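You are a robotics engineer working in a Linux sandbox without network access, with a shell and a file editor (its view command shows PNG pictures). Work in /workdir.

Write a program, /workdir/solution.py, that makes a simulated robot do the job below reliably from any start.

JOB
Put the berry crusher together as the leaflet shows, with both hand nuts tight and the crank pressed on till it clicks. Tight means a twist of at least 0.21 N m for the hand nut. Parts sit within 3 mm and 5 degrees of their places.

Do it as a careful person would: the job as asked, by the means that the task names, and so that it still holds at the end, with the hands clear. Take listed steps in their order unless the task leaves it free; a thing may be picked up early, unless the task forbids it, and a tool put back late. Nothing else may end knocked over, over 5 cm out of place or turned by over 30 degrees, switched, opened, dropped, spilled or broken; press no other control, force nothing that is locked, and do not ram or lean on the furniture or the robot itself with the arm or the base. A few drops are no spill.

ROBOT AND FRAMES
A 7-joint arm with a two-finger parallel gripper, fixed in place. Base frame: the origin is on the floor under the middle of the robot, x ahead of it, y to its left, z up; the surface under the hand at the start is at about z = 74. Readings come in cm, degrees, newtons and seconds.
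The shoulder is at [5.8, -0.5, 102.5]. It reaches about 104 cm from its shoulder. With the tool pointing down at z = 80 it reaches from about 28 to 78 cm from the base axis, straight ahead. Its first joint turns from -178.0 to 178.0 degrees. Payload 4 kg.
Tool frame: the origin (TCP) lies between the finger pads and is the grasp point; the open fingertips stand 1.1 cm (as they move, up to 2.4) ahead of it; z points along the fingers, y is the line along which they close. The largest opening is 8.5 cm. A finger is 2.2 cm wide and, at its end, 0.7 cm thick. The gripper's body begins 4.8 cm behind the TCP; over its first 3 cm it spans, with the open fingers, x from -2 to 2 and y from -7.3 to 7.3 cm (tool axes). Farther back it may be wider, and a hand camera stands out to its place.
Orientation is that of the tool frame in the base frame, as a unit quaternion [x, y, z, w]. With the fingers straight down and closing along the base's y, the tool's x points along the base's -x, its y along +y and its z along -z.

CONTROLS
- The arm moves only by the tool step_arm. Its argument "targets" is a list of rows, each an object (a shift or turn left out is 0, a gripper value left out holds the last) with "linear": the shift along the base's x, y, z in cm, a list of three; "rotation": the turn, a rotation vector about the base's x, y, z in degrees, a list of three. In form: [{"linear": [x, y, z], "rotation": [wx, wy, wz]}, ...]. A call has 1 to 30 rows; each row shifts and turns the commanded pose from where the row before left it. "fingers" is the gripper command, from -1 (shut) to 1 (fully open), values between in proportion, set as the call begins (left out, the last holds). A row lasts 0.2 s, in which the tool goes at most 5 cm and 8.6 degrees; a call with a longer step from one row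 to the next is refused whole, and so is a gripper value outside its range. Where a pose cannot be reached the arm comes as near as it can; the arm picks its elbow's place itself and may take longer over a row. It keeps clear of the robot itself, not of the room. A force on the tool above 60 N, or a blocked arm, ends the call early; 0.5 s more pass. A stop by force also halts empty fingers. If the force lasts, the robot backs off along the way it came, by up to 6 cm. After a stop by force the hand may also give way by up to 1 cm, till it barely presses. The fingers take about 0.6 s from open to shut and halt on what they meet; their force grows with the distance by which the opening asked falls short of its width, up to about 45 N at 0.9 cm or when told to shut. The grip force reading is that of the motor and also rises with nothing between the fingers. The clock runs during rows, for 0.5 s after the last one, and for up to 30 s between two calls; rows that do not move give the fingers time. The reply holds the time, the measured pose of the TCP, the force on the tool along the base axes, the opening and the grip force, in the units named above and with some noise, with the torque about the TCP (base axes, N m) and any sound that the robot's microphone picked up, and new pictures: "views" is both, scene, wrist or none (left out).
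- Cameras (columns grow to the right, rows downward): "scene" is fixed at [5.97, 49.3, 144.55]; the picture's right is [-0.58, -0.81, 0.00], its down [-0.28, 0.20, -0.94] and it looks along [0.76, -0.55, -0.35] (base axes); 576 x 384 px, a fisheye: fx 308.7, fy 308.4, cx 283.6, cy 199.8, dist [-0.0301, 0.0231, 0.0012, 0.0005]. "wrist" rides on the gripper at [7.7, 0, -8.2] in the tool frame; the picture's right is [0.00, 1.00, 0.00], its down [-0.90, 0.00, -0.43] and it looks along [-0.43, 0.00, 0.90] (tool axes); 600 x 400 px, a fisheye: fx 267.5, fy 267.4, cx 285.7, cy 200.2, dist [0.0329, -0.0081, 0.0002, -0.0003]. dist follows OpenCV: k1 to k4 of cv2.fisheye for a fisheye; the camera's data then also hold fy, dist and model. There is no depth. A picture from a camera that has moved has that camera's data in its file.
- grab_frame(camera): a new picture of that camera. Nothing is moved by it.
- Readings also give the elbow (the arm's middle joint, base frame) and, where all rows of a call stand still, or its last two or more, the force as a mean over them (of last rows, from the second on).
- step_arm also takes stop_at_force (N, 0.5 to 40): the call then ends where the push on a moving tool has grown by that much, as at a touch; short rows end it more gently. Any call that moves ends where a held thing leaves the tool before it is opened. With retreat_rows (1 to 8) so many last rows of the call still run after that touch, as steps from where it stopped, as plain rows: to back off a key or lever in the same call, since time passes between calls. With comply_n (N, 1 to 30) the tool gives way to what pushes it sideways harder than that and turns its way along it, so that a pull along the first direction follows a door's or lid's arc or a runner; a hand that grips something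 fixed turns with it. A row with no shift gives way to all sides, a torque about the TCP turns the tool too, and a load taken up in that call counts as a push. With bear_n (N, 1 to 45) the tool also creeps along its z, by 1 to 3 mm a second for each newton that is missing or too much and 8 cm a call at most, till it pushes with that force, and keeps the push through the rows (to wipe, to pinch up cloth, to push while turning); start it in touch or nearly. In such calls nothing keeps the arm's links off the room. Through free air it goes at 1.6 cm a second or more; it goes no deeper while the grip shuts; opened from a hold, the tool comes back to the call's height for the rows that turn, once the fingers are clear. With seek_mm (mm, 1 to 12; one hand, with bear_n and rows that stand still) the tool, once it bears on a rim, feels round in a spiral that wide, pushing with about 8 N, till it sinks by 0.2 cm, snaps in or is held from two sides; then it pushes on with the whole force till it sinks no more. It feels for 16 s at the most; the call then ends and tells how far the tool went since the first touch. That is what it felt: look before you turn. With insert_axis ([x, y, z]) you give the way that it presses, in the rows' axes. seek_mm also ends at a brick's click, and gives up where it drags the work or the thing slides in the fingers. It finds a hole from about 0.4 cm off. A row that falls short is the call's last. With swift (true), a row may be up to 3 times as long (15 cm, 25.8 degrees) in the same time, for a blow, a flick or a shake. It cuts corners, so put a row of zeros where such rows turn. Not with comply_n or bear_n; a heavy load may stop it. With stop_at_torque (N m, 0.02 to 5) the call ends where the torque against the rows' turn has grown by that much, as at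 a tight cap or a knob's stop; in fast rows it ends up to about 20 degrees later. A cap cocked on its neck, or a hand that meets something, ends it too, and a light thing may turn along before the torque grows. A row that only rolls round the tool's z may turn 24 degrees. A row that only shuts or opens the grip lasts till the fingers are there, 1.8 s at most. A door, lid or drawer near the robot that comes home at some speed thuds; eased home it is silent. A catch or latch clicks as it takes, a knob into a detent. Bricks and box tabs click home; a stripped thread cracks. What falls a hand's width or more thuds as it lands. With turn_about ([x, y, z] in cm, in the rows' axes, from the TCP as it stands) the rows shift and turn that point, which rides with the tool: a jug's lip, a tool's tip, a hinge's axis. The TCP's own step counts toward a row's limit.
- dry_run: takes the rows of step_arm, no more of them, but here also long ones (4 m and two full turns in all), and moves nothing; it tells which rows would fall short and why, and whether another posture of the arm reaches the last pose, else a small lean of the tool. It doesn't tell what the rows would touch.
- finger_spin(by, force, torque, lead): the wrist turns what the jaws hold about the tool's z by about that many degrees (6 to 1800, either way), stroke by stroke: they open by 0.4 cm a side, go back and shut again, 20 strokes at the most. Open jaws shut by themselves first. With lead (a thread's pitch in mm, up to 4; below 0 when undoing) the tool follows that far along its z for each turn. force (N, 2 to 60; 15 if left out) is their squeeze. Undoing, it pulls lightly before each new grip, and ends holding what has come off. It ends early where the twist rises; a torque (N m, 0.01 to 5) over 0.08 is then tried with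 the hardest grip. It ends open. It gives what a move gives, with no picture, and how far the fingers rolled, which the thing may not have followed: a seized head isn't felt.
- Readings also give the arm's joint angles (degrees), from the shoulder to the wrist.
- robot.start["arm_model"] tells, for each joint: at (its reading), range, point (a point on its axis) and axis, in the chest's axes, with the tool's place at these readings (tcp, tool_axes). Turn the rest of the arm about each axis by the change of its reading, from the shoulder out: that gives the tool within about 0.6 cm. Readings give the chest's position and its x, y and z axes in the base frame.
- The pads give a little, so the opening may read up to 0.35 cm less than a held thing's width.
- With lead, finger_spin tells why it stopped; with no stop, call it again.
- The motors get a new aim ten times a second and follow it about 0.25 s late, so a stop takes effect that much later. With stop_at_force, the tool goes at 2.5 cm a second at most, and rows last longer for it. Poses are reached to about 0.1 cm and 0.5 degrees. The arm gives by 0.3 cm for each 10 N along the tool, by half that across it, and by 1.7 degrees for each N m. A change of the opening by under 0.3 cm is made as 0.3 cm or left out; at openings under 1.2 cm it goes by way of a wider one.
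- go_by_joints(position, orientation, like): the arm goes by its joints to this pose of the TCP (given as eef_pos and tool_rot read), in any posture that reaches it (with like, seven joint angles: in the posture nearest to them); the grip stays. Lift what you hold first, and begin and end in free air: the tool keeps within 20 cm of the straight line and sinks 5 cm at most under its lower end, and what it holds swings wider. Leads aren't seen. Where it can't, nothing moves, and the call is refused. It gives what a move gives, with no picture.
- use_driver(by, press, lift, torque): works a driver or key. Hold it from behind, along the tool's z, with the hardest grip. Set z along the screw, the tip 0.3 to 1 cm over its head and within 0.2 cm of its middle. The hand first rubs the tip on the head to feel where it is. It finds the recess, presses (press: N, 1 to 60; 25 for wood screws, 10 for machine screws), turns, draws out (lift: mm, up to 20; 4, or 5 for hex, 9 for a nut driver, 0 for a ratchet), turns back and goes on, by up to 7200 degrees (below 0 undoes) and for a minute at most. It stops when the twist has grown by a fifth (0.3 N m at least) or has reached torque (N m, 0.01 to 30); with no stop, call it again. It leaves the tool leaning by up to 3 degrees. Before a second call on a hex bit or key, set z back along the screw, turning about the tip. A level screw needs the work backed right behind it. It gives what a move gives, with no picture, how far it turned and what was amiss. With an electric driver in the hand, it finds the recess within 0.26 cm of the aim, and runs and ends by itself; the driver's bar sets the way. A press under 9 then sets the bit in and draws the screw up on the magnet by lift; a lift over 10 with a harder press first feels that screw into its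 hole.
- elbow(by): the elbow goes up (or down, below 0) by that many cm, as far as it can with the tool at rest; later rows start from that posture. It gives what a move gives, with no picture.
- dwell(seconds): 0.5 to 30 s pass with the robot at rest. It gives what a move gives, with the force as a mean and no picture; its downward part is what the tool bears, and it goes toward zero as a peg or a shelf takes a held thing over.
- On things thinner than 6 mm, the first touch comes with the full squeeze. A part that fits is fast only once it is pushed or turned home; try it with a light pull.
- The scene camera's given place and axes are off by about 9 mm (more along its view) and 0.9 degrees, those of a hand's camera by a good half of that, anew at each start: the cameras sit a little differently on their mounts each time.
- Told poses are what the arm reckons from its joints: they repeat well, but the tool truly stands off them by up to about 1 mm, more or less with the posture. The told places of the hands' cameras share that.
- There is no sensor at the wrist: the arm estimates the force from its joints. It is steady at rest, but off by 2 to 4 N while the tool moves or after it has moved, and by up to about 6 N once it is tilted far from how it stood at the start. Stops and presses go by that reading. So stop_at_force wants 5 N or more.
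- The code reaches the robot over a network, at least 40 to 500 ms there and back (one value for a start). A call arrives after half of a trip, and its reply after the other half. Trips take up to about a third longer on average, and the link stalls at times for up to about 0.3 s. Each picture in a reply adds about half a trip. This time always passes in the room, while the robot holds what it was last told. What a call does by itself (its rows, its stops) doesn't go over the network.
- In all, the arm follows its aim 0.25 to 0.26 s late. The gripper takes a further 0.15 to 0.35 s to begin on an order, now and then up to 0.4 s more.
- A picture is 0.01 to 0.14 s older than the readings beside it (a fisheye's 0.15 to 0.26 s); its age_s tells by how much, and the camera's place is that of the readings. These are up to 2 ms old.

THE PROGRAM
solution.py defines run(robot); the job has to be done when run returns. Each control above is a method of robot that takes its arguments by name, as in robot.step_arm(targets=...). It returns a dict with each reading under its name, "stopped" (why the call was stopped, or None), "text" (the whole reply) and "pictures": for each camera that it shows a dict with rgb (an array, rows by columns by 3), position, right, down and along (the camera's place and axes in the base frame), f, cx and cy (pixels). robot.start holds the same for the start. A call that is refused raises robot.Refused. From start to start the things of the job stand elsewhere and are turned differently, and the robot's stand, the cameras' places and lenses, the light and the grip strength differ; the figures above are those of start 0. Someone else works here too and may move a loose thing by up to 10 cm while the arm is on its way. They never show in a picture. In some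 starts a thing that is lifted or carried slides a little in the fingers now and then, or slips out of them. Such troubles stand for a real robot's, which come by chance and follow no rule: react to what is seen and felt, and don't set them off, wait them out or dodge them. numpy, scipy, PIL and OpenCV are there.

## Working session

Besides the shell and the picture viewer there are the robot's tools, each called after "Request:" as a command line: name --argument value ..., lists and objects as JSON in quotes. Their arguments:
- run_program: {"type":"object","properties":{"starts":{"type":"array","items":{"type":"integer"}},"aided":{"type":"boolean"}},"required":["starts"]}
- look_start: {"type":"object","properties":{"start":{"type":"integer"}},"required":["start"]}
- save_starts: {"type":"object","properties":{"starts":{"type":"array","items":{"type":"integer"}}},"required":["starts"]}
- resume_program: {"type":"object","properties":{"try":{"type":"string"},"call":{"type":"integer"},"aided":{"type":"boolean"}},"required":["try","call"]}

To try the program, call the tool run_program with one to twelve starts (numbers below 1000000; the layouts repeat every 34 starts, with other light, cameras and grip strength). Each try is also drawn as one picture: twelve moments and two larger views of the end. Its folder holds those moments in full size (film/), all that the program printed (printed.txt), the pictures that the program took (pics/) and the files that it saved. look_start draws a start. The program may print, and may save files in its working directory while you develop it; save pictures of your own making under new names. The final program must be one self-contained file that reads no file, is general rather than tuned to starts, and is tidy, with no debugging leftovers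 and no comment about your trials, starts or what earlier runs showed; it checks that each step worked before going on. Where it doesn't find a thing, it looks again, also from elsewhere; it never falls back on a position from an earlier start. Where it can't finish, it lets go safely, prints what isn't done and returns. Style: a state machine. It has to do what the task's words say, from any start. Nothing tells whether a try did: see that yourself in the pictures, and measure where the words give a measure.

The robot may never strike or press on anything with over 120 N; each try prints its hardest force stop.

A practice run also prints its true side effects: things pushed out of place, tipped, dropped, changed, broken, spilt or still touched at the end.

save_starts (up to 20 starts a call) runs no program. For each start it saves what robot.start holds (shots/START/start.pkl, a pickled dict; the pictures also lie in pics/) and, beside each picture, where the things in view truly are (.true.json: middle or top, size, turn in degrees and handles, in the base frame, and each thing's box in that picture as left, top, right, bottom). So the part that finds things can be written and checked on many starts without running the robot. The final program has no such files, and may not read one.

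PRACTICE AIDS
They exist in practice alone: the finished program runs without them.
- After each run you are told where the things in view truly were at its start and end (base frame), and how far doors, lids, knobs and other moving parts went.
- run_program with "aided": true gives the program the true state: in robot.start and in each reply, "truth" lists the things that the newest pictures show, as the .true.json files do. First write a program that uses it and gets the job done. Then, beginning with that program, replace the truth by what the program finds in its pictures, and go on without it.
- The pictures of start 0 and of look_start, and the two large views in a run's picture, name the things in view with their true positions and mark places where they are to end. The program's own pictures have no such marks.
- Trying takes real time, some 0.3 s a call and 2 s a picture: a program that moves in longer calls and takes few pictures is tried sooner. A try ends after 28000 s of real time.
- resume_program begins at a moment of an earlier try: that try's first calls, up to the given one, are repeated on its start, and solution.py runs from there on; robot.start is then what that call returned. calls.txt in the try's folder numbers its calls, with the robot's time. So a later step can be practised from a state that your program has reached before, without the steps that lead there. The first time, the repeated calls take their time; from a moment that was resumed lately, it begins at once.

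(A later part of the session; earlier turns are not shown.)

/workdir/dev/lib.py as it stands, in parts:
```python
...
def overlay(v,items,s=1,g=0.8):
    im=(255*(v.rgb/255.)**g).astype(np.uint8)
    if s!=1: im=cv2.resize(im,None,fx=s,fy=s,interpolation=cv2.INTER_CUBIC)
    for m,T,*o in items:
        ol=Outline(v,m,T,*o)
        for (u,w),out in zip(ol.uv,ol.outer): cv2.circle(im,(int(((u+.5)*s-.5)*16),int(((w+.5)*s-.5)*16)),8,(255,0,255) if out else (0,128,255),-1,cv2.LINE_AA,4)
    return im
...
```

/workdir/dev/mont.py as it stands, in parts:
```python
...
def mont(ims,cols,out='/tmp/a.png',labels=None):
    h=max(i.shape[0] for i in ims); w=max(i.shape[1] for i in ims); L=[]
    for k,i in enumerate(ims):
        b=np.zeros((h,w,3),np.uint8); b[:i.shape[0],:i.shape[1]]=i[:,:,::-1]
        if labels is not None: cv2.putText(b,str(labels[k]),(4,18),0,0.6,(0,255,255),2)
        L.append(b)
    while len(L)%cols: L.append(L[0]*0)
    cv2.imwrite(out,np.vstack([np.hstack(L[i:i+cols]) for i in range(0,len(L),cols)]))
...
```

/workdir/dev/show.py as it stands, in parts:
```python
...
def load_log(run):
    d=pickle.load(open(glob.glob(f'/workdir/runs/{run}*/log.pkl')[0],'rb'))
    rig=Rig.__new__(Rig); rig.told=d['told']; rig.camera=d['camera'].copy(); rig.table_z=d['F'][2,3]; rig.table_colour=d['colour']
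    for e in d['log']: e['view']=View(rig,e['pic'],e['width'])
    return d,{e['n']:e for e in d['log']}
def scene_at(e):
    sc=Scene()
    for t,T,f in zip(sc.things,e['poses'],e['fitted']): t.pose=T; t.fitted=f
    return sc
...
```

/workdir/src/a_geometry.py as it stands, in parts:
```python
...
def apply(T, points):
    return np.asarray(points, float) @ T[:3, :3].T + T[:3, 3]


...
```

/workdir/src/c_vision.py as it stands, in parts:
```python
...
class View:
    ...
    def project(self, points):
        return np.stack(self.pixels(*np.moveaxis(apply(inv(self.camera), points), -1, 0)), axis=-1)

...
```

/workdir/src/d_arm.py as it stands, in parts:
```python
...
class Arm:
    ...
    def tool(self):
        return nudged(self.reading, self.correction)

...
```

```bash
cd /workdir; for s in 2 9; do dev/lg 014_start$s | grep -v "^  q\|^  at\|fingers': -1" | tail -n +5 | tail -52; done
```

```text
   [('hopper', 0.84), ('cradle', 0.76), ('crank rest', 0.79), ('board stand', 0.89), ('bearing', 0.77), ('bearing', 0.74), ('bearing', 0.75), ('bearing', 0.73), ('nut', 0.87), ('nut', 0.84), ('keeper'
> choose #16 t=48 bearing
  gripped [-0.11 -0.   -0.06] [-0.  0.  0.]
  hold True [ 0.   -0.01  0.  ] [-0.   0.1 -0. ] [0.69 0.87 0.83]
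  frame_here [-0.05  0.02  0.05] [-0. -0.  0.] off [0.   0.01 0.03] [-0.1  0.1  0.1]
    #24 step_arm {'views': 'none', 'stop_at_force': 16} 14 z 85.39 F [-3.4, -0.7, 7.1] Tz 0.34 w 2.0 g 32.0 |  
  left -0.05 off [-0.13 -0.02  0.05] [-0.1  0.1  0.1]
  seen [0.05 0.09 0.04] [ 0.1  0.2 -0.2] [0.9  0.72 0.87]
> choose #26 t=78 bearing
  gripped [-0.06 -0.01 -0.04] [-0.  0. -0.]
  hold True [-0.    0.01 -0.  ] [0.  0.1 0. ] [0.76 0.88 0.83]
  frame_here [-0.02 -0.01  0.03] [ 0.  0. -0.] off [0.03 0.03 0.07] [ 0.1 -0.3 -0. ]
    #34 step_arm {'views': 'none', 'stop_at_force': 16} 14 z 85.44 F [-3.9, 0.6, 4.7] Tz 0.25 w 2.0 g 32.4 |  
  left -0.02 off [-0.06 -0.04  0.02] [ 0.1 -0.3  0.1]
  seen [-0.02  0.12 -0.01] [ 0.5  0.2 -0.1] [0.8  0.75 0.87]
> choose #36 t=102 bearing
  gripped [ 0.02 -0.01 -0.01] [-0. -0.  0.]
  hold True [0.03 0.   0.02] [-0.   3.4  0. ] [0.67 0.88 0.86]
  frame_here [-0.07  0.    0.07] [-0.  -0.   0.1] off [ 0.03 -0.   -0.01] [ 0.3  0.1 -0.1]
    #44 step_arm {'views': 'none', 'stop_at_force': 16} 14 z 85.30 F [-5.2, 0.1, 6.5] Tz 0.32 w 2.0 g 31.6 |  
  left -0.05 off [-0.09 -0.04  0.1 ] [ 0.3  0.2 -0.1]
  seen [0.01 0.28 0.05] [ 0.8  0.3 -0.1] [0.82 0.45 0.51]
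> choose #46 t=127 bearing
  gripped [ 0.18  0.02 -0.02] [0. 0. 0.]
  hold True [-0.03  0.   -0.03] [ 0.  -0.8 -0. ] [0.46 0.93 0.87]
  frame_here [-0.04  0.01  0.04] [-0. -0.  0.] off [ 0.06  0.05 -0.02] [-0.1 -0.1 -0.2]
    #54 step_arm {'views': 'none', 'stop_at_force': 16} 14 z 88.57 F [0.4, 0.9, 2.2] Tz 0.31 w 2.0 g 32.0 | stopped in row 6: the force on the tool chang 
    #55 step_arm {'views': 'none', 'stop_at_force': 16} 29 z 88.52 F [0.7, 0.6, 1.8] Tz 0.25 w 2.0 g 31.6 | stopped in row 10: the force on the tool chan 
Traceback (most recent call last):
  File "solution.py", line 1545, in run
    job.run()
    ~~~~~~~^^
  File "solution.py", line 1236, in run
    state = state()
  File "solution.py", line 1500, in g
    out=f(self,*a,**k); F=self.scene.frame.pose
  File "solution.py", line 1424, in insert
    raise GiveUp('jam')
<run_path>.GiveUp: jam

  gripped [-0.02 -0.02 -0.02] [ 0. -0.  0.]
  hold True [-0.03  0.01 -0.02] [ 0.  -0.4  0. ] [0.81 0.92 0.92]
  frame_here [ 0.05  0.   -0.02] [-0.  0.  0.] off [-0.01 -0.01  0.02] [-0.   0.  -0.1]
    #87 step_arm {'views': 'none', 'stop_at_force': 16} 8 z 87.46 F [0.1, -1.7, -1.8] Tz 0.03 w 4.28 g 29.3 |  
  left 2.13 off [ 0.    0.01 -2.13] [-0.   0.  -0.1]
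  seen [-0.07 -0.18 -0.06] [ 0.1  0.4 -0.1] [0.72 0.9  0.89]
> choose #89 t=287 drive roller
  gripped [-0.03 -0.02 -0.  ] [-0.  -0.  -0.1]
  hold True [-0.01  0.   -0.01] [-0.  -0.7  0. ] [0.73 0.67 0.92]
  frame_here [-0.03 -0.01 -0.01] [-0. -0. -0.] off [0.02 0.01 0.02] [ 0.  -0.1 -0.1]
    #97 step_arm {'views': 'none', 'stop_at_force': 16} 8 z 87.51 F [0.6, -3.4, -4.7] Tz 0.16 w 4.28 g 29.1 |  
  left 2.13 off [ 0.01  0.06 -2.13] [ 0.2  0.2 -0.2]
  seen [ 0.02 -0.09 -0.11] [0.5 1.2 0.3] [0.82 0.68 0.92]
> choose #99 t=317 keeper
  gripped [-0.04 -0.01  0.01] [-0.  -0.   0.1]
  hold True [-0.01 -0.   -0.01] [-0.  -0.4  0. ] [0.88 0.81 0.81]
  frame_here [ 0.02 -0.03  0.01] [ 0. -0. -0.] off [ 0.   -0.01 -0.  ] [ 0.2 -0.1  0.2]
    #107 step_arm {'views': 'none', 'stop_at_force': 16} 10 z 87.86 F [0.8, -3.0, 3.3] Tz 0.07 w 1.79 g 29.3 |  
  left 0.05 off [ 0.06  0.03 -0.05] [ 0.2 -0.1  0.3]
  seen [-0.05 -0.07  0.05] [ 0.5 -0.1 -0.1] [0.94 0.89 0.95]
> choose #109 t=346 keeper
  gripped [-0.   -0.01  0.02] [-0.  -0.   0.2]
  hold True [-0.01 -0.01 -0.01] [-0. -1.  0.] [0.84 0.78 0.79]
  frame_here [ 0.03 -0.03  0.  ] [ 0. -0. -0.] off [-0.01  0.03 -0.03] [ 0.   0.2 -0. ]
    #117 step_arm {'views': 'none', 'stop_at_force': 16} 10 z 87.85 F [-1.2, -3.0, 4.0] Tz 0.16 w 1.79 g 29.0 |  
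  left 0.04 off [ 0.03  0.04 -0.03] [ 0. -0. -0.]
  seen [-0.03 -0.07  0.05] [-0.  -0.2  0. ] [0.92 0.9  0.95]
> choose #119 t=375 nut
  gripped [-0.01  0.    0.08] [-0.  0.  0.]
  hold True [-0.   -0.01 -0.  ] [-0.   0.2  0. ] [0.95 0.68 0.76]
  frame_here [ 0.05 -0.02  0.02] [-0.  0.  0.] off [0.01 0.07 0.03] [ 0.2  0.1 -0.1]
> screw #126 t=399 nut
    #127 step_arm {'views': 'none', 'stop_at_force': 6} 10 z 90.58 F [-3.1, -4.4, 1.5] Tz 0.01 w 2.6 g 28.6 | stopped in row 10: the force on the tool chan 
    #128 finger_spin {'by': 720, 'force': 15, 'torque': 0.3, 'lead': 1.5} 0 z 90.35 F [-1.03, -2.37, 3.84] Tz 0.14 w 3.89 g 0.1 |  fingers rolled: 720.0 / strokes: 5
    #130 finger_spin {'by': 720, 'force': 15, 'torque': 0.3, 'lead': 1.5} 0 z 90.12 F [0.03, -1.77, 1.32] Tz 0.07 w 3.89 g 0.0 |  fingers rolled: 720.0 / strokes: 5
    #132 finger_spin {'by': 720, 'force': 15, 'torque': 0.3, 'lead': 1.5} 0 z 89.86 F [0.91, -4.59, -0.28] Tz -0.03 w 3.89 g 0.1 |  fingers rolled: 720.0 / strokes: 5
    #134 finger_spin {'by': 720, 'force': 15, 'torque': 0.3, 'lead': 1.5} 0 z 89.86 F [0.9, -3.65, 1.29] Tz 0.06 w 3.89 g 0.1 | the twist at the wrist rose to the torque ask fingers rolled: 11.0 / str
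  left -0.04 off [-0.02  0.01  0.04] [-0.2 -0.2 19.2]
  seen [ 0.03 -0.11  0.05] [ 1.7 -1.6 -3.3] [0.51 0.73 1.  ]
> choose #137 t=602 nut
Traceback (most recent call last):
  File "solution.py", line 1545, in run
    job.run()
    ~~~~~~~^^
  File "solution.py", line 1236, in run
    state = state()
  File "solution.py", line 1500, in g
    out=f(self,*a,**k); F=self.scene.frame.pose
  File "solution.py", line 1369, in grasp
    raise GiveUp('bad width')
<run_path>.GiveUp: bad width
```

```bash
cd /workdir; tail -22 runs/014_start9/log.txt | head -12 | cut -c1-420; grep -A12 "choose #46" runs/014_start2/log.txt | cut -c1-150; python3 - <<'E'
__name__='x'; exec(open('/workdir/dev/show.py').read())
d,L=load_log('014_start9')
print(d['calls'][133][3]['text'])
ims=[];lab=[]
for run,ns in (('014_start2',(49,51,52)),('014_start9',(125,135,141))):
    d,L=load_log(run); print(list(L)[-9:])
    for n in ns:
        n=min(L,key=lambda k:abs(k-n)); e=L[n]; v=e['view']; sc=scene_at(e); t=sc.things[e['thing']]
        T=t.pose if e['state'] in('inspect','grasp') else v.tool@e['in_hand']
        ims.append(overlay(v,[(t.model,T)],2)[250:750,280:880]); lab.append(f'{n} {e["state"]}')
mont(ims,3,labels=lab)
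E
```

```text
> verify #137 t=602 nut
  seen [ 0.03 -0.11  0.05] [ 1.7 -1.6 -3.3] [0.51 0.73 1.  ]
> choose #137 t=602 nut
  at [76.   28.77 75.34] final True lean 14/0
> inspect #137 t=602 nut
    #138 step_arm {'views': 'wrist', 'fingers': -0.01} 15 z 96.01 F [-0.25, -2.34, 0.57] Tz 0.19 w 4.21 g 0.1 |  
  q [0.96 0.69 1.  ] [76.04 28.74 75.34] 24.2
> grasp #139 t=609 nut
    #140 step_arm {'views': 'none', 'stop_at_force': 10} 12 z 77.66 F [0.8, -1.8, 2.8] Tz 0.08 w 4.21 g 0.0 |  
    #141 step_arm {'views': 'wrist', 'fingers': -1.0} 1 z 77.66 F [0.75, -1.79, 2.85] Tz 0.1 w 2.88 g 29.7 |  
Traceback (most recent call last):
  File "solution.py", line 1545, in run
> choose #46 t=127 bearing
  at [ 72.23 -14.47  75.73] final True lean 25/24
> inspect #46 t=127 bearing
    #47 step_arm {'views': 'wrist', 'fingers': -0.11} 18 z 95.96 F [0.17, -0.67, 1.15] Tz 0.21 w 3.81 g 0.0 |  
  q [0.8  0.78 1.  ] [ 72.13 -14.85  75.73] 154.1
> grasp #48 t=134 bearing
    #49 step_arm {'views': 'none', 'stop_at_force': 10} 13 z 77.45 F [0.4, 0.4, 1.4] Tz 0.23 w 3.81 g 0.1 |  
    #50 step_arm {'views': 'wrist', 'fingers': -1.0} 1 z 77.51 F [0.57, 0.69, 2.18] Tz 0.15 w 2.0 g 31.6 |  
  gripped [ 0.18  0.02 -0.02] [0. 0. 0.]
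> carry #51 t=140 bearing
> align #52 t=144 bearing
  hold True [-0.03  0.   -0.03] [ 0.  -0.8 -0. ] [0.46 0.93 0.87]
  frame_here [-0.04  0.01  0.04] [-0. -0.  0.] off [ 0.06  0.05 -0.02] [-0.1 -0.1 -0.2]
t: 596.4
eef_pos: [58.98, 7.41, 89.86]
tool_rot: [0.986, -0.167, -0.003, 0.001]
wrist_force: [1.2, -3.6, 1.4]
mean force: [0.9, -3.65, 1.29]
wrist_torque: [0.61, 0.02, 0.06]
width: 3.89
grip_force: 0.1
joint angles: [10.2, 38.0, 4.1, 80.1, -2.8, 62.3, -24.9]
elbow: [31.6, 4.09, 135.61]
chest position: [0.01, 0.01, 102.49]
chest axes: [[1.0, 0.0, 0.0], [0.0, 1.0, 0.0], [0.0, 0.0, 1.0]]
fingers rolled: 11.0
strokes: 2
stopped: the twist at the wrist rose to the torque asked for
[38, 40, 42, 46, 47, 48, 50, 52, 56]
[129, 131, 133, 135, 137, 138, 139, 141, 142]
```

View /tmp/a.png

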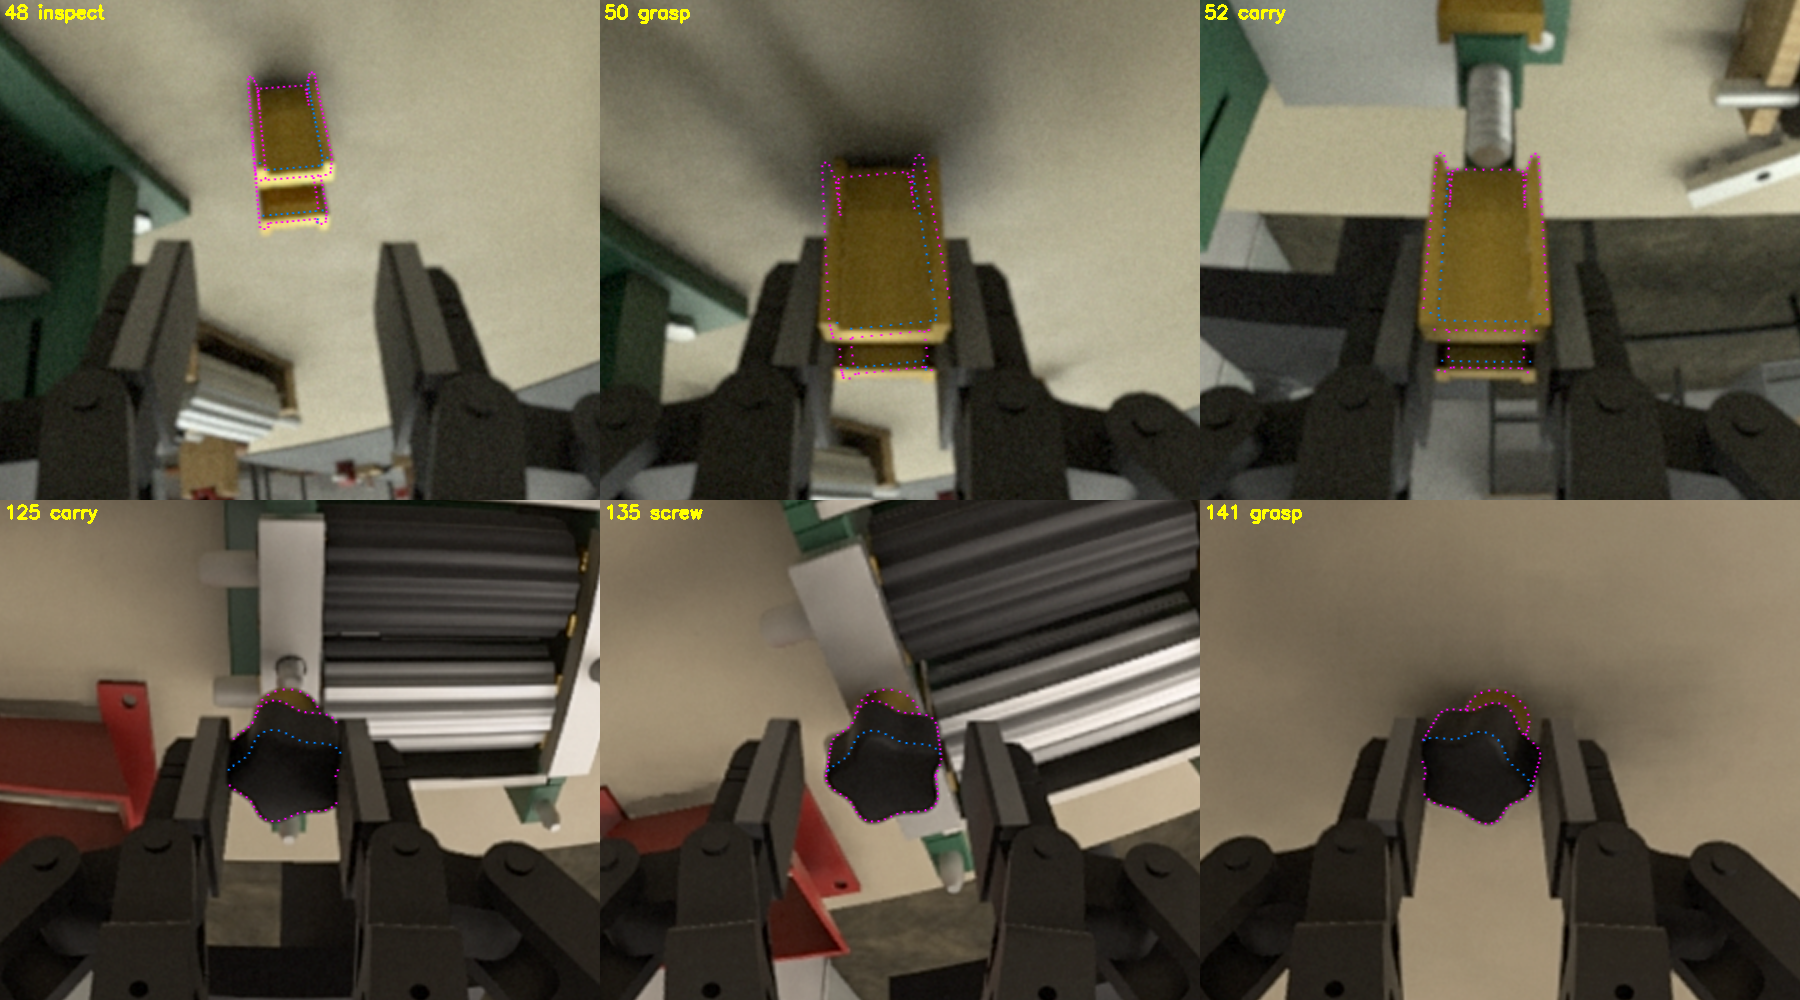

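```bash
cd /workdir
python3 - <<'E'
__name__='x'; exec(open('/workdir/dev/show.py').read())
ims=[];lab=[]
for run,ns in (('014_start9',(18,20,22,26,30,32)),):
    d,L=load_log(run)
    for n in ns:
        n=min(L,key=lambda k:abs(k-n)); e=L[n]; v=e['view']; sc=scene_at(e); t=sc.things[e['thing']]
        sn=[s for s in d['snaps'] if s[0]>=n][0][2]
        T=sn['things'][e['thing']][0]['pose'] if e['state'] in('inspect','release') else v.tool@sn['plain']['in_hand']
        c=v.project(apply(T,t.model.centre)); s=5; im=overlay(v,[(t.model,T)],s,.6); x,y=(c*s).astype(int)
        ims.append(im[y-350:y+350,x-200:x+200]); lab.append(f'{n} {e["state"]}')
mont(ims[:5],5,labels=lab)
E
```

```text
(no output)
```

View /tmp/a.png

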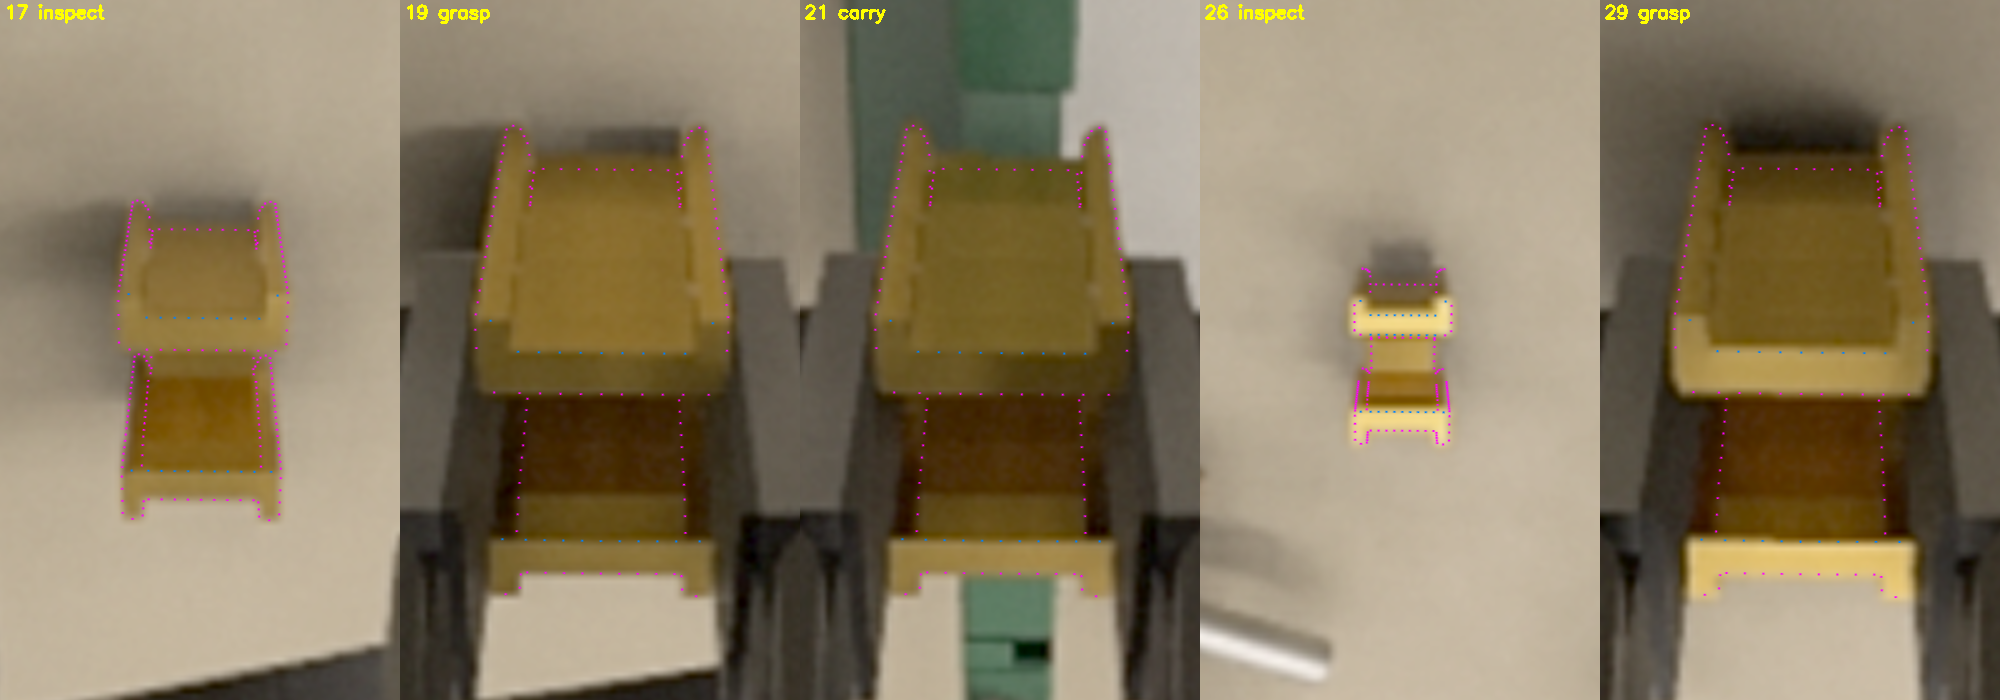

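```bash
cd /workdir && wc -l src/*.py dev/*.py && cat src/a_geometry.py src/b_models.py
```

```text
   194 src/a_geometry.py
   150 src/b_models.py
   330 src/c_vision.py
   182 src/d_arm.py
   187 src/e_scene.py
   168 src/f_plan.py
   258 src/g_task.py
    48 dev/base.py
    20 dev/detect.py
    84 dev/dims.py
    16 dev/fit_finger.py
    27 dev/fit_frame.py
    61 dev/fit_parts.py
    31 dev/geo.py
    40 dev/lib.py
    13 dev/mont.py
    27 dev/plan_test.py
    23 dev/show.py
    85 dev/t_log.py
    32 dev/t_survey.py
  1976 total
import collections
import functools
import itertools
import math
import weakref

import cv2
import numpy as np
from scipy.spatial import ConvexHull
from scipy.spatial.transform import Rotation

# Units: cm, degrees, newtons. A pose is a 4 x 4 matrix.
X, Y, Z = np.eye(3)


# ------------------------------------------------------------------ geometry

def wrap(angle, period=360.0):
    return (angle + period / 2) % period - period / 2


def unit(v):
    return v / (np.linalg.norm(v, axis=-1, keepdims=True) + 1e-12)


def rot(vector):
    return Rotation.from_rotvec(np.asarray(vector, float), degrees=True).as_matrix()


def rotvec(matrix):
    return Rotation.from_matrix(matrix[:3, :3]).as_rotvec(degrees=True)


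def pose(position=(0, 0, 0), turn=0.0):
    """A pose from a position and either a rotation matrix or a yaw."""
    T = np.eye(4)
    T[:3, :3] = turn if np.ndim(turn) == 2 else rot(Z * turn)
    T[:3, 3] = position
    return T


def inv(T):
    return pose(-T[:3, :3].T @ T[:3, 3], T[:3, :3].T)


def apply(T, points):
    return np.asarray(points, float) @ T[:3, :3].T + T[:3, 3]


def bearing_of(v):
    return math.degrees(math.atan2(v[1], v[0]))


def yaw_of(T):
    return bearing_of(T[:3, 0])


def tilt_of(T):
    return math.degrees(math.acos(min(1.0, max(-1.0, T[2, 2]))))


def nudged(T, d):
    """T shifted by d[:3] and turned by d[3:] about its own origin, in the outer axes."""
    return pose(T[:3, 3] + d[:3], rot(d[3:]) @ T[:3, :3])


def between(A, B):
    """The nudge that takes A to B."""
    return np.r_[B[:3, 3] - A[:3, 3], rotvec(B[:3, :3] @ A[:3, :3].T)]


def apart(A, B):
    """Distance and angle between two poses."""
    return np.linalg.norm(between(A, B).reshape(2, 3), axis=1)


# -------------------------------------------------------------- solid models

def box(x0, x1, y0, y1, z0, z1):
    return np.array(list(itertools.product((x0, x1), (y0, y1), (z0, z1))), float)


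def prism(outline, axis, low, high):
    return np.array([np.insert(np.array(p, float), axis, h) for h in (low, high) for p in outline])


def lathe(profile, axis=2, at=(0, 0), sides=24):
    """A convex solid of revolution from (radius, height) pairs."""
    angles = np.arange(sides) * 2 * math.pi / sides
    return np.array([np.insert([at[0] + r * math.cos(a), at[1] + r * math.sin(a)], axis, h)
                     for r, h in profile for a in angles])


def mirrored(points, sx=1, sy=1):
    return points * np.array([sx, sy, 1.0])


class Model:
    """A union of coloured convex solids, with sample points on its edges and faces."""

    def __init__(self, solids, holes=(), step=0.25):
        self.solids = solids
        self.vertices = np.vstack([v for _, v in solids])
        self.centre = (self.vertices.min(0) + self.vertices.max(0)) / 2
        self.radius = np.linalg.norm(self.vertices - self.centre, axis=1).max()
        self.planes, edges, faces, first = [], [], [], 0
        for colour, v in solids:
            hull = ConvexHull(v)
            equations = hull.equations
            _, keep = np.unique(equations.round(4) + 0.0, axis=0, return_index=True)
            self.planes.append(equations[keep])
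            for f, corners in enumerate(hull.simplices):
                faces += self._face_samples(v[corners], equations[f, :3], colour, 1.6 * step)
                for k, g in enumerate(hull.neighbors[f]):
                    if g > f and equations[f, :3] @ equations[g, :3] < 0.9999:
                        i, j = np.delete(corners, k)
                        count = max(1, round(np.linalg.norm(v[i] - v[j]) / step))
                        edges += [(first + i, first + j, (n + 0.5) / count, *equations[f, :3], *equations[g, :3])
                                  for n in range(count)]
            first += len(v)
        self.first_plane = np.cumsum([0] + [len(p) for p in self.planes[:-1]])
        self.planes = np.vstack(self.planes)
        self._keep_outer_edges(np.array(edges))
        for centre, normal, radius in holes:
            self._add_hole(np.array(centre, float), np.array(normal, float), radius)
        points, normals = np.array([f[0] for f in faces]), np.array([f[1] for f in faces])
        outer = ~self.contains(points + 0.02 * normals)
        self.face_points, self.face_normals = points[outer], normals[outer]
        self.face_colours = np.array([f[2] for f in faces])[outer]

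    @staticmethod
    def _face_samples(triangle, normal, colour, step):
        a, b, c = triangle
        rng = np.random.default_rng(int(abs(triangle.sum() + normal @ [1, 2, 3]) * 1e4))
        count = int(np.linalg.norm(np.cross(b - a, c - a)) / 2 / step ** 2 + rng.random())
        return [(w @ triangle, normal, colour) for w in rng.dirichlet([1, 1, 1], count)]

    def _keep_outer_edges(self, edges):
        a, b = self.vertices[edges[:, 0].astype(int)], self.vertices[edges[:, 1].astype(int)]
        points, n1, n2 = a + (b - a) * edges[:, 2:3], edges[:, 3:6], edges[:, 6:9]
        keep = ~(self.contains(points + 0.03 * n1 - 0.005 * n2) | self.contains(points + 0.03 * n2 - 0.005 * n1))
        self.edge_ends = edges[keep, :3]
        self.points, self.tangents = points[keep], unit(b - a)[keep]
        self.n1, self.n2 = n1[keep], n2[keep]
        self.sharp = np.sum(self.n1 * self.n2, axis=1) < 0.6

    def _add_hole(self, centre, normal, radius, count=16):
        u = unit(np.cross(normal, [0.3, 0.5, 0.8]))
        angles = np.arange(count)[:, None] * 2 * math.pi / count
        radial = np.cos(angles) * u + np.sin(angles) * np.cross(normal, u)
        self.points = np.vstack([self.points, centre + radius * radial])
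        self.tangents = np.vstack([self.tangents, np.cross(normal, radial)])
        self.n1 = np.vstack([self.n1, np.tile(normal, (count, 1))])
        self.n2 = np.vstack([self.n2, np.tile(-normal * 1e-3, (count, 1))])
        self.sharp = np.r_[self.sharp, np.ones(count, bool)]

    def depth(self, points):
        """Roughly the signed distance to the model, below zero inside."""
        side = points @ self.planes[:, :3].T + self.planes[:, 3]
        return np.maximum.reduceat(side, self.first_plane, axis=1).min(axis=1)

    def contains(self, points):
        return self.depth(points) < 0

    def hides(self, points, eye, grow=-0.004):
        """Which of the lines from the points to the eye pass through the model."""
        line = eye - points
        share = np.clip(np.sum((self.centre - points) * line, axis=1) / np.sum(line * line, axis=1), 0, 1)
        hidden = np.linalg.norm(points + share[:, None] * line - self.centre, axis=1) < self.radius + abs(grow)
        if hidden.any():
            start = (points[hidden] @ self.planes[:, :3].T + self.planes[:, 3] - grow).astype(np.float32)
            slope = (self.planes[:, :3] @ eye + self.planes[:, 3] - grow).astype(np.float32) - start
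            slope[np.abs(slope) < 1e-9] = 1e-9
            t = -start / slope
            enter = np.maximum.reduceat(np.where(slope < 0, t, 0), self.first_plane, axis=1)
            leave = np.minimum.reduceat(np.where(slope > 0, t, 1), self.first_plane, axis=1)
            hidden[hidden] = (np.maximum(enter, 0) < np.minimum(leave, 1)).any(axis=1)
        return hidden

    def edges_seen_from(self, eye):
        """Indices of the visible edge samples, and which of them lie on an outline."""
        towards = unit(eye - self.points)
        f1, f2 = np.sum(towards * self.n1, axis=1), np.sum(towards * self.n2, axis=1)
        outline = f1 * f2 < 0
        crease = self.sharp & (np.minimum(f1, f2) > 0.08)
        index = np.flatnonzero((outline | crease) & (np.abs(np.sum(towards * self.tangents, axis=1)) < 0.96))
        index = index[~self.hides(self.points[index], eye)]
        return index, outline[index]

    def faces_seen_from(self, eye):
        index = np.flatnonzero(np.sum(unit(eye - self.face_points) * self.face_normals, axis=1) > 0.1)
        return index[~self.hides(self.face_points[index], eye)]


# ---------------------------------------------------------- the kit's shapes
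# The frame's axes: x from the chute's low end to the back, y to the left, z up from the table.
# A loose part's origin is the middle of its foot; a roller's and the crank's lie on their axis.

WALL_Y, WALL_TOP = 5.3, 11.2
NOTCH_X, NOTCH_FLOOR = 2.35, 7.82
GROOVE_X, GROOVE_FLOOR = 5.5, 5.65
SHAFT_Z, STUD_TOP = 9.65, 13.4
SIGNS = (1, -1)
CORNERS = tuple(itertools.product(SIGNS, SIGNS))


def frame_model():
    solids = [('green', box(-8.47, 8.47, -8.55, 8.55, 0, 0.82)),
              ('steel', prism([(-10, 2.05), (6.02, 5.0), (6.02, 4.8), (-10, 1.85)], 1, -4.6, 4.6))]
    for sy in SIGNS:
        solids += [('green', mirrored(b, 1, sy)) for b in (
            box(-7.98, 7.98, 4.6, 6, 0.82, 5.72), box(-5.23, 5.23, 4.6, 6, 5.72, NOTCH_FLOOR),
            box(-1.05, 1.05, 4.6, 6, NOTCH_FLOOR, WALL_TOP))]
        solids.append(('steel', lathe([(0.4, WALL_TOP), (0.4, 13.25), (0.3, STUD_TOP)], 2, (0, sy * WALL_Y), 12)))
    for sx, sy in CORNERS:
        solids += [('green', mirrored(b, sx, sy)) for b in (
            box(3.65, 5.23, 4.6, 6, NOTCH_FLOOR, WALL_TOP), box(5.23, 5.77, 5.23, 6, 5.72, WALL_TOP),
            box(5.77, 7.98, 4.6, 6, 5.72, WALL_TOP))]
        solids.append(('steel', lathe([(0.4, WALL_TOP), (0.4, 12.27), (0.2, 12.7)], 2, (sx * 6.9, sy * WALL_Y), 12)))
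        solids.append(('steel', lathe([(0.58, 0.82), (0.58, 1.3)], 2, (sx * 6.8, sy * 7.39), 6)))
    return Model(solids, step=0.4)


def bearing_model():
    solids = [('brass', prism([(-1.05, 0), (1.05, 0), (1.26, 0.35), (1.26, 1.15), (-1.26, 1.15), (-1.26, 0.35)],
                              0, -0.71, 0.71))]
    cheek = prism([(0.66, 1.15), (1.26, 1.15), (1.26, 3.4), (0.84, 3.4), (0.66, 2.93)], 0, -0.75, 0.75)
    flange = prism([(0.88, 0), (1, 0), (1, 3.4), (0.75, 3.4), (0.75, 0.45)], 1, 0.84, 1.56)
    solids += [('brass', mirrored(cheek, 1, sy)) for sy in SIGNS]
    return Model(solids + [('brass', mirrored(flange, sx, sy)) for sx, sy in CORNERS], step=0.17)


def board_model():
    return Model([('white', box(-0.225, 0.225, -5.17, 5.17, 0, 5.55))], step=0.25)


def roller_model(colour, long_end):
    shaft = [(0.5, -long_end), (0.6, 0.15 - long_end), (0.6, 8.0), (0.5, 8.15)]
    return Model([(colour, lathe([(2.19, -4.16), (2.19, 4.16)], 1)), ('steel', lathe(shaft, 1))], step=0.35)


def keeper_model():
    feet = [('steel', mirrored(box(-0.48, 0.48, 1.8, 2.95, 0, 0.97), 1, sy)) for sy in SIGNS]
    return Model([('steel', box(-0.9, 0.9, -4.59, 4.59, 0.97, 1.9))] + feet, [((0, 0, 1.9), Z, 0.46)], step=0.25)


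def nut_model():
    lobe = np.vstack([lathe([(0.42, 1.38), (0.42, 2.6)], 2, (0.955, 0), 16),
                      prism([(0, 0), (0.863, 0.627), (0.863, -0.627)], 2, 1.38, 2.6)])
    lobes = [('black', lobe @ rot(Z * 72 * k)) for k in range(5)]
    return Model([('brass', lathe([(0.85, 0), (0.85, 1.38)]))] + lobes, step=0.17)


def hopper_model():
    solids = []
    for s in SIGNS:
        solids += [('red', v) for v in (
            mirrored(prism([(-5.3, 0.7), (5.3, 0.7), (8.5, 7.2), (-8.5, 7.2)], 1, 3.5, 3.8), 1, s),
            mirrored(prism([(5, 0.7), (5.3, 0.7), (8.5, 7.2), (8.2, 7.2)], 1, -3.5, 3.5), s, 1),
            mirrored(box(5.05, 7.97, -6.38, 6.38, 0, 0.7), s, 1))]
    return Model(solids, [((sx * 6.9, sy * WALL_Y, 0.7), Z, 0.47) for sx, sy in CORNERS], step=0.45)


def crank_model():
    """The bore opens toward +y, the arm hangs down and the handle points toward -y."""
    handle = [(0.7, -1.4), (1.0, -3.75), (0.97, -4.9), (0.58, -5.4)]
    return Model([('red', lathe([(1.3, -1.4), (1.3, 1.4)], 1)), ('red', box(-0.735, 0.735, -1.4, -0.65, -6.5, 0)),
                  ('wood', lathe(handle, 1, (0, -5.7)))], [((0, 1.4, 0), Y, 0.78)], step=0.22)


def cradle_model():
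    solids = [('wood', box(-6.17, 6.17, -6.15, 6.15, 0, 0.6))]
    for sy in SIGNS:
        solids += [('wood', mirrored(b, 1, sy)) for b in (
            box(-6.17, 6.17, 4.8, 6, 0.6, 2.6), box(-3.07, 3.07, 4.8, 6, 2.6, 3.6),
            box(4.53, 6.17, 4.8, 6, 2.6, 3.6), box(-6.17, -4.53, 4.8, 6, 2.6, 3.6))]
    return Model(solids, step=0.5)


def rest_model():
    return Model([('wood', b) for b in (
        box(-3, 3, -3.4, 2.55, 0, 0.8), box(-2.38, 2.38, -0.47, 1.35, 0.8, 7),
        box(1.39, 2.38, -0.47, 1.35, 7, 7.8), box(-2.38, -1.39, -0.47, 1.35, 7, 7.8))], step=0.35)


def stand_model():
    return Model([('wood', box(-3.7, 3.7, -4.47, 4.47, 0, 2.4))], step=0.4)


def leaflet_model():
    sheet = prism([(0, 0), (14.5, 26.3), (14.8, 26.1), (0.3, 0)], 1, -21, 21)
    return Model([('white', sheet)], step=1.2)


def group_model(*members):
    """One model from several (model, pose) pairs."""
    return Model([(colour, apply(T, v)) for model, T in members for colour, v in model.solids], step=0.4)


# --------------------------------------------------------------- the gripper

FULL_OPENING = 8.5


def fingertip(width):
    """How far the fingertips stand ahead of the tool's origin; they swing on an arc."""
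    return math.sqrt(5.75 ** 2 - (width / 2 - 0.55) ** 2) - 3.27


def pad_solids(width):
    tip = fingertip(width)
    outline = [(s * x, tip - back) for s in SIGNS for x, back in ((1.1, 3.85), (1.1, 0.48), (0.6, 0))]
    return [('black', mirrored(prism(outline, 1, width / 2, width / 2 + 0.67), 1, s)) for s in SIGNS]


@functools.lru_cache(maxsize=None)
def pads_model(width):
    return Model(pad_solids(width), step=0.15)


@functools.lru_cache(maxsize=None)
def linkage_model(width):
    """The hand without its pads, and without the camera."""
    half, tip, shut = width / 2, fingertip(width), 1 - width / FULL_OPENING
    knuckle = (6.9 - 0.7 * shut, -8.7 + 2.4 * shut)
    back = prism([(half + 0.67, tip - 0.5), (half + 1.35, tip - 1.1), (half + 1.9, tip - 4), (half + 0.67, tip - 4)],
                 0, -0.8, 0.8)
    links = prism([(half + 0.1, tip - 3.9), (half + 1.6, tip - 3.6), (half + 3.2, tip - 4.9), knuckle, (4.3, -10),
                   (0.7, -8)], 0, -2, 2)
    solids = [('black', mirrored(v, 1, s)) for v in (back, links) for s in SIGNS]
    return Model(solids + [('black', box(-2, 2, -3, 3, -10, -6.2))], step=0.8)


@functools.lru_cache(maxsize=None)
def hand_points(width):
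    """Points on the skin of the whole hand, in the tool frame."""
    housing = Model([('black', v) for v in (
        lathe([(4.2, -9), (4.6, -14), (4.6, -30)], 2, sides=12), box(-6.2, -3, -2.5, 2.5, -13.5, -7.8),
        box(3, 9.2, -4.6, 4.6, -18, -12), prism([(6.4, -8.6), (9.6, -7.2), (11, -10), (8, -12), (3, -12)], 1, -3, 3))],
        step=1.3)
    pads = Model(pad_solids(width), step=0.45)
    return np.vstack([p for m in (housing, linkage_model(width), pads) for p in (m.points, m.face_points, m.vertices)])
```

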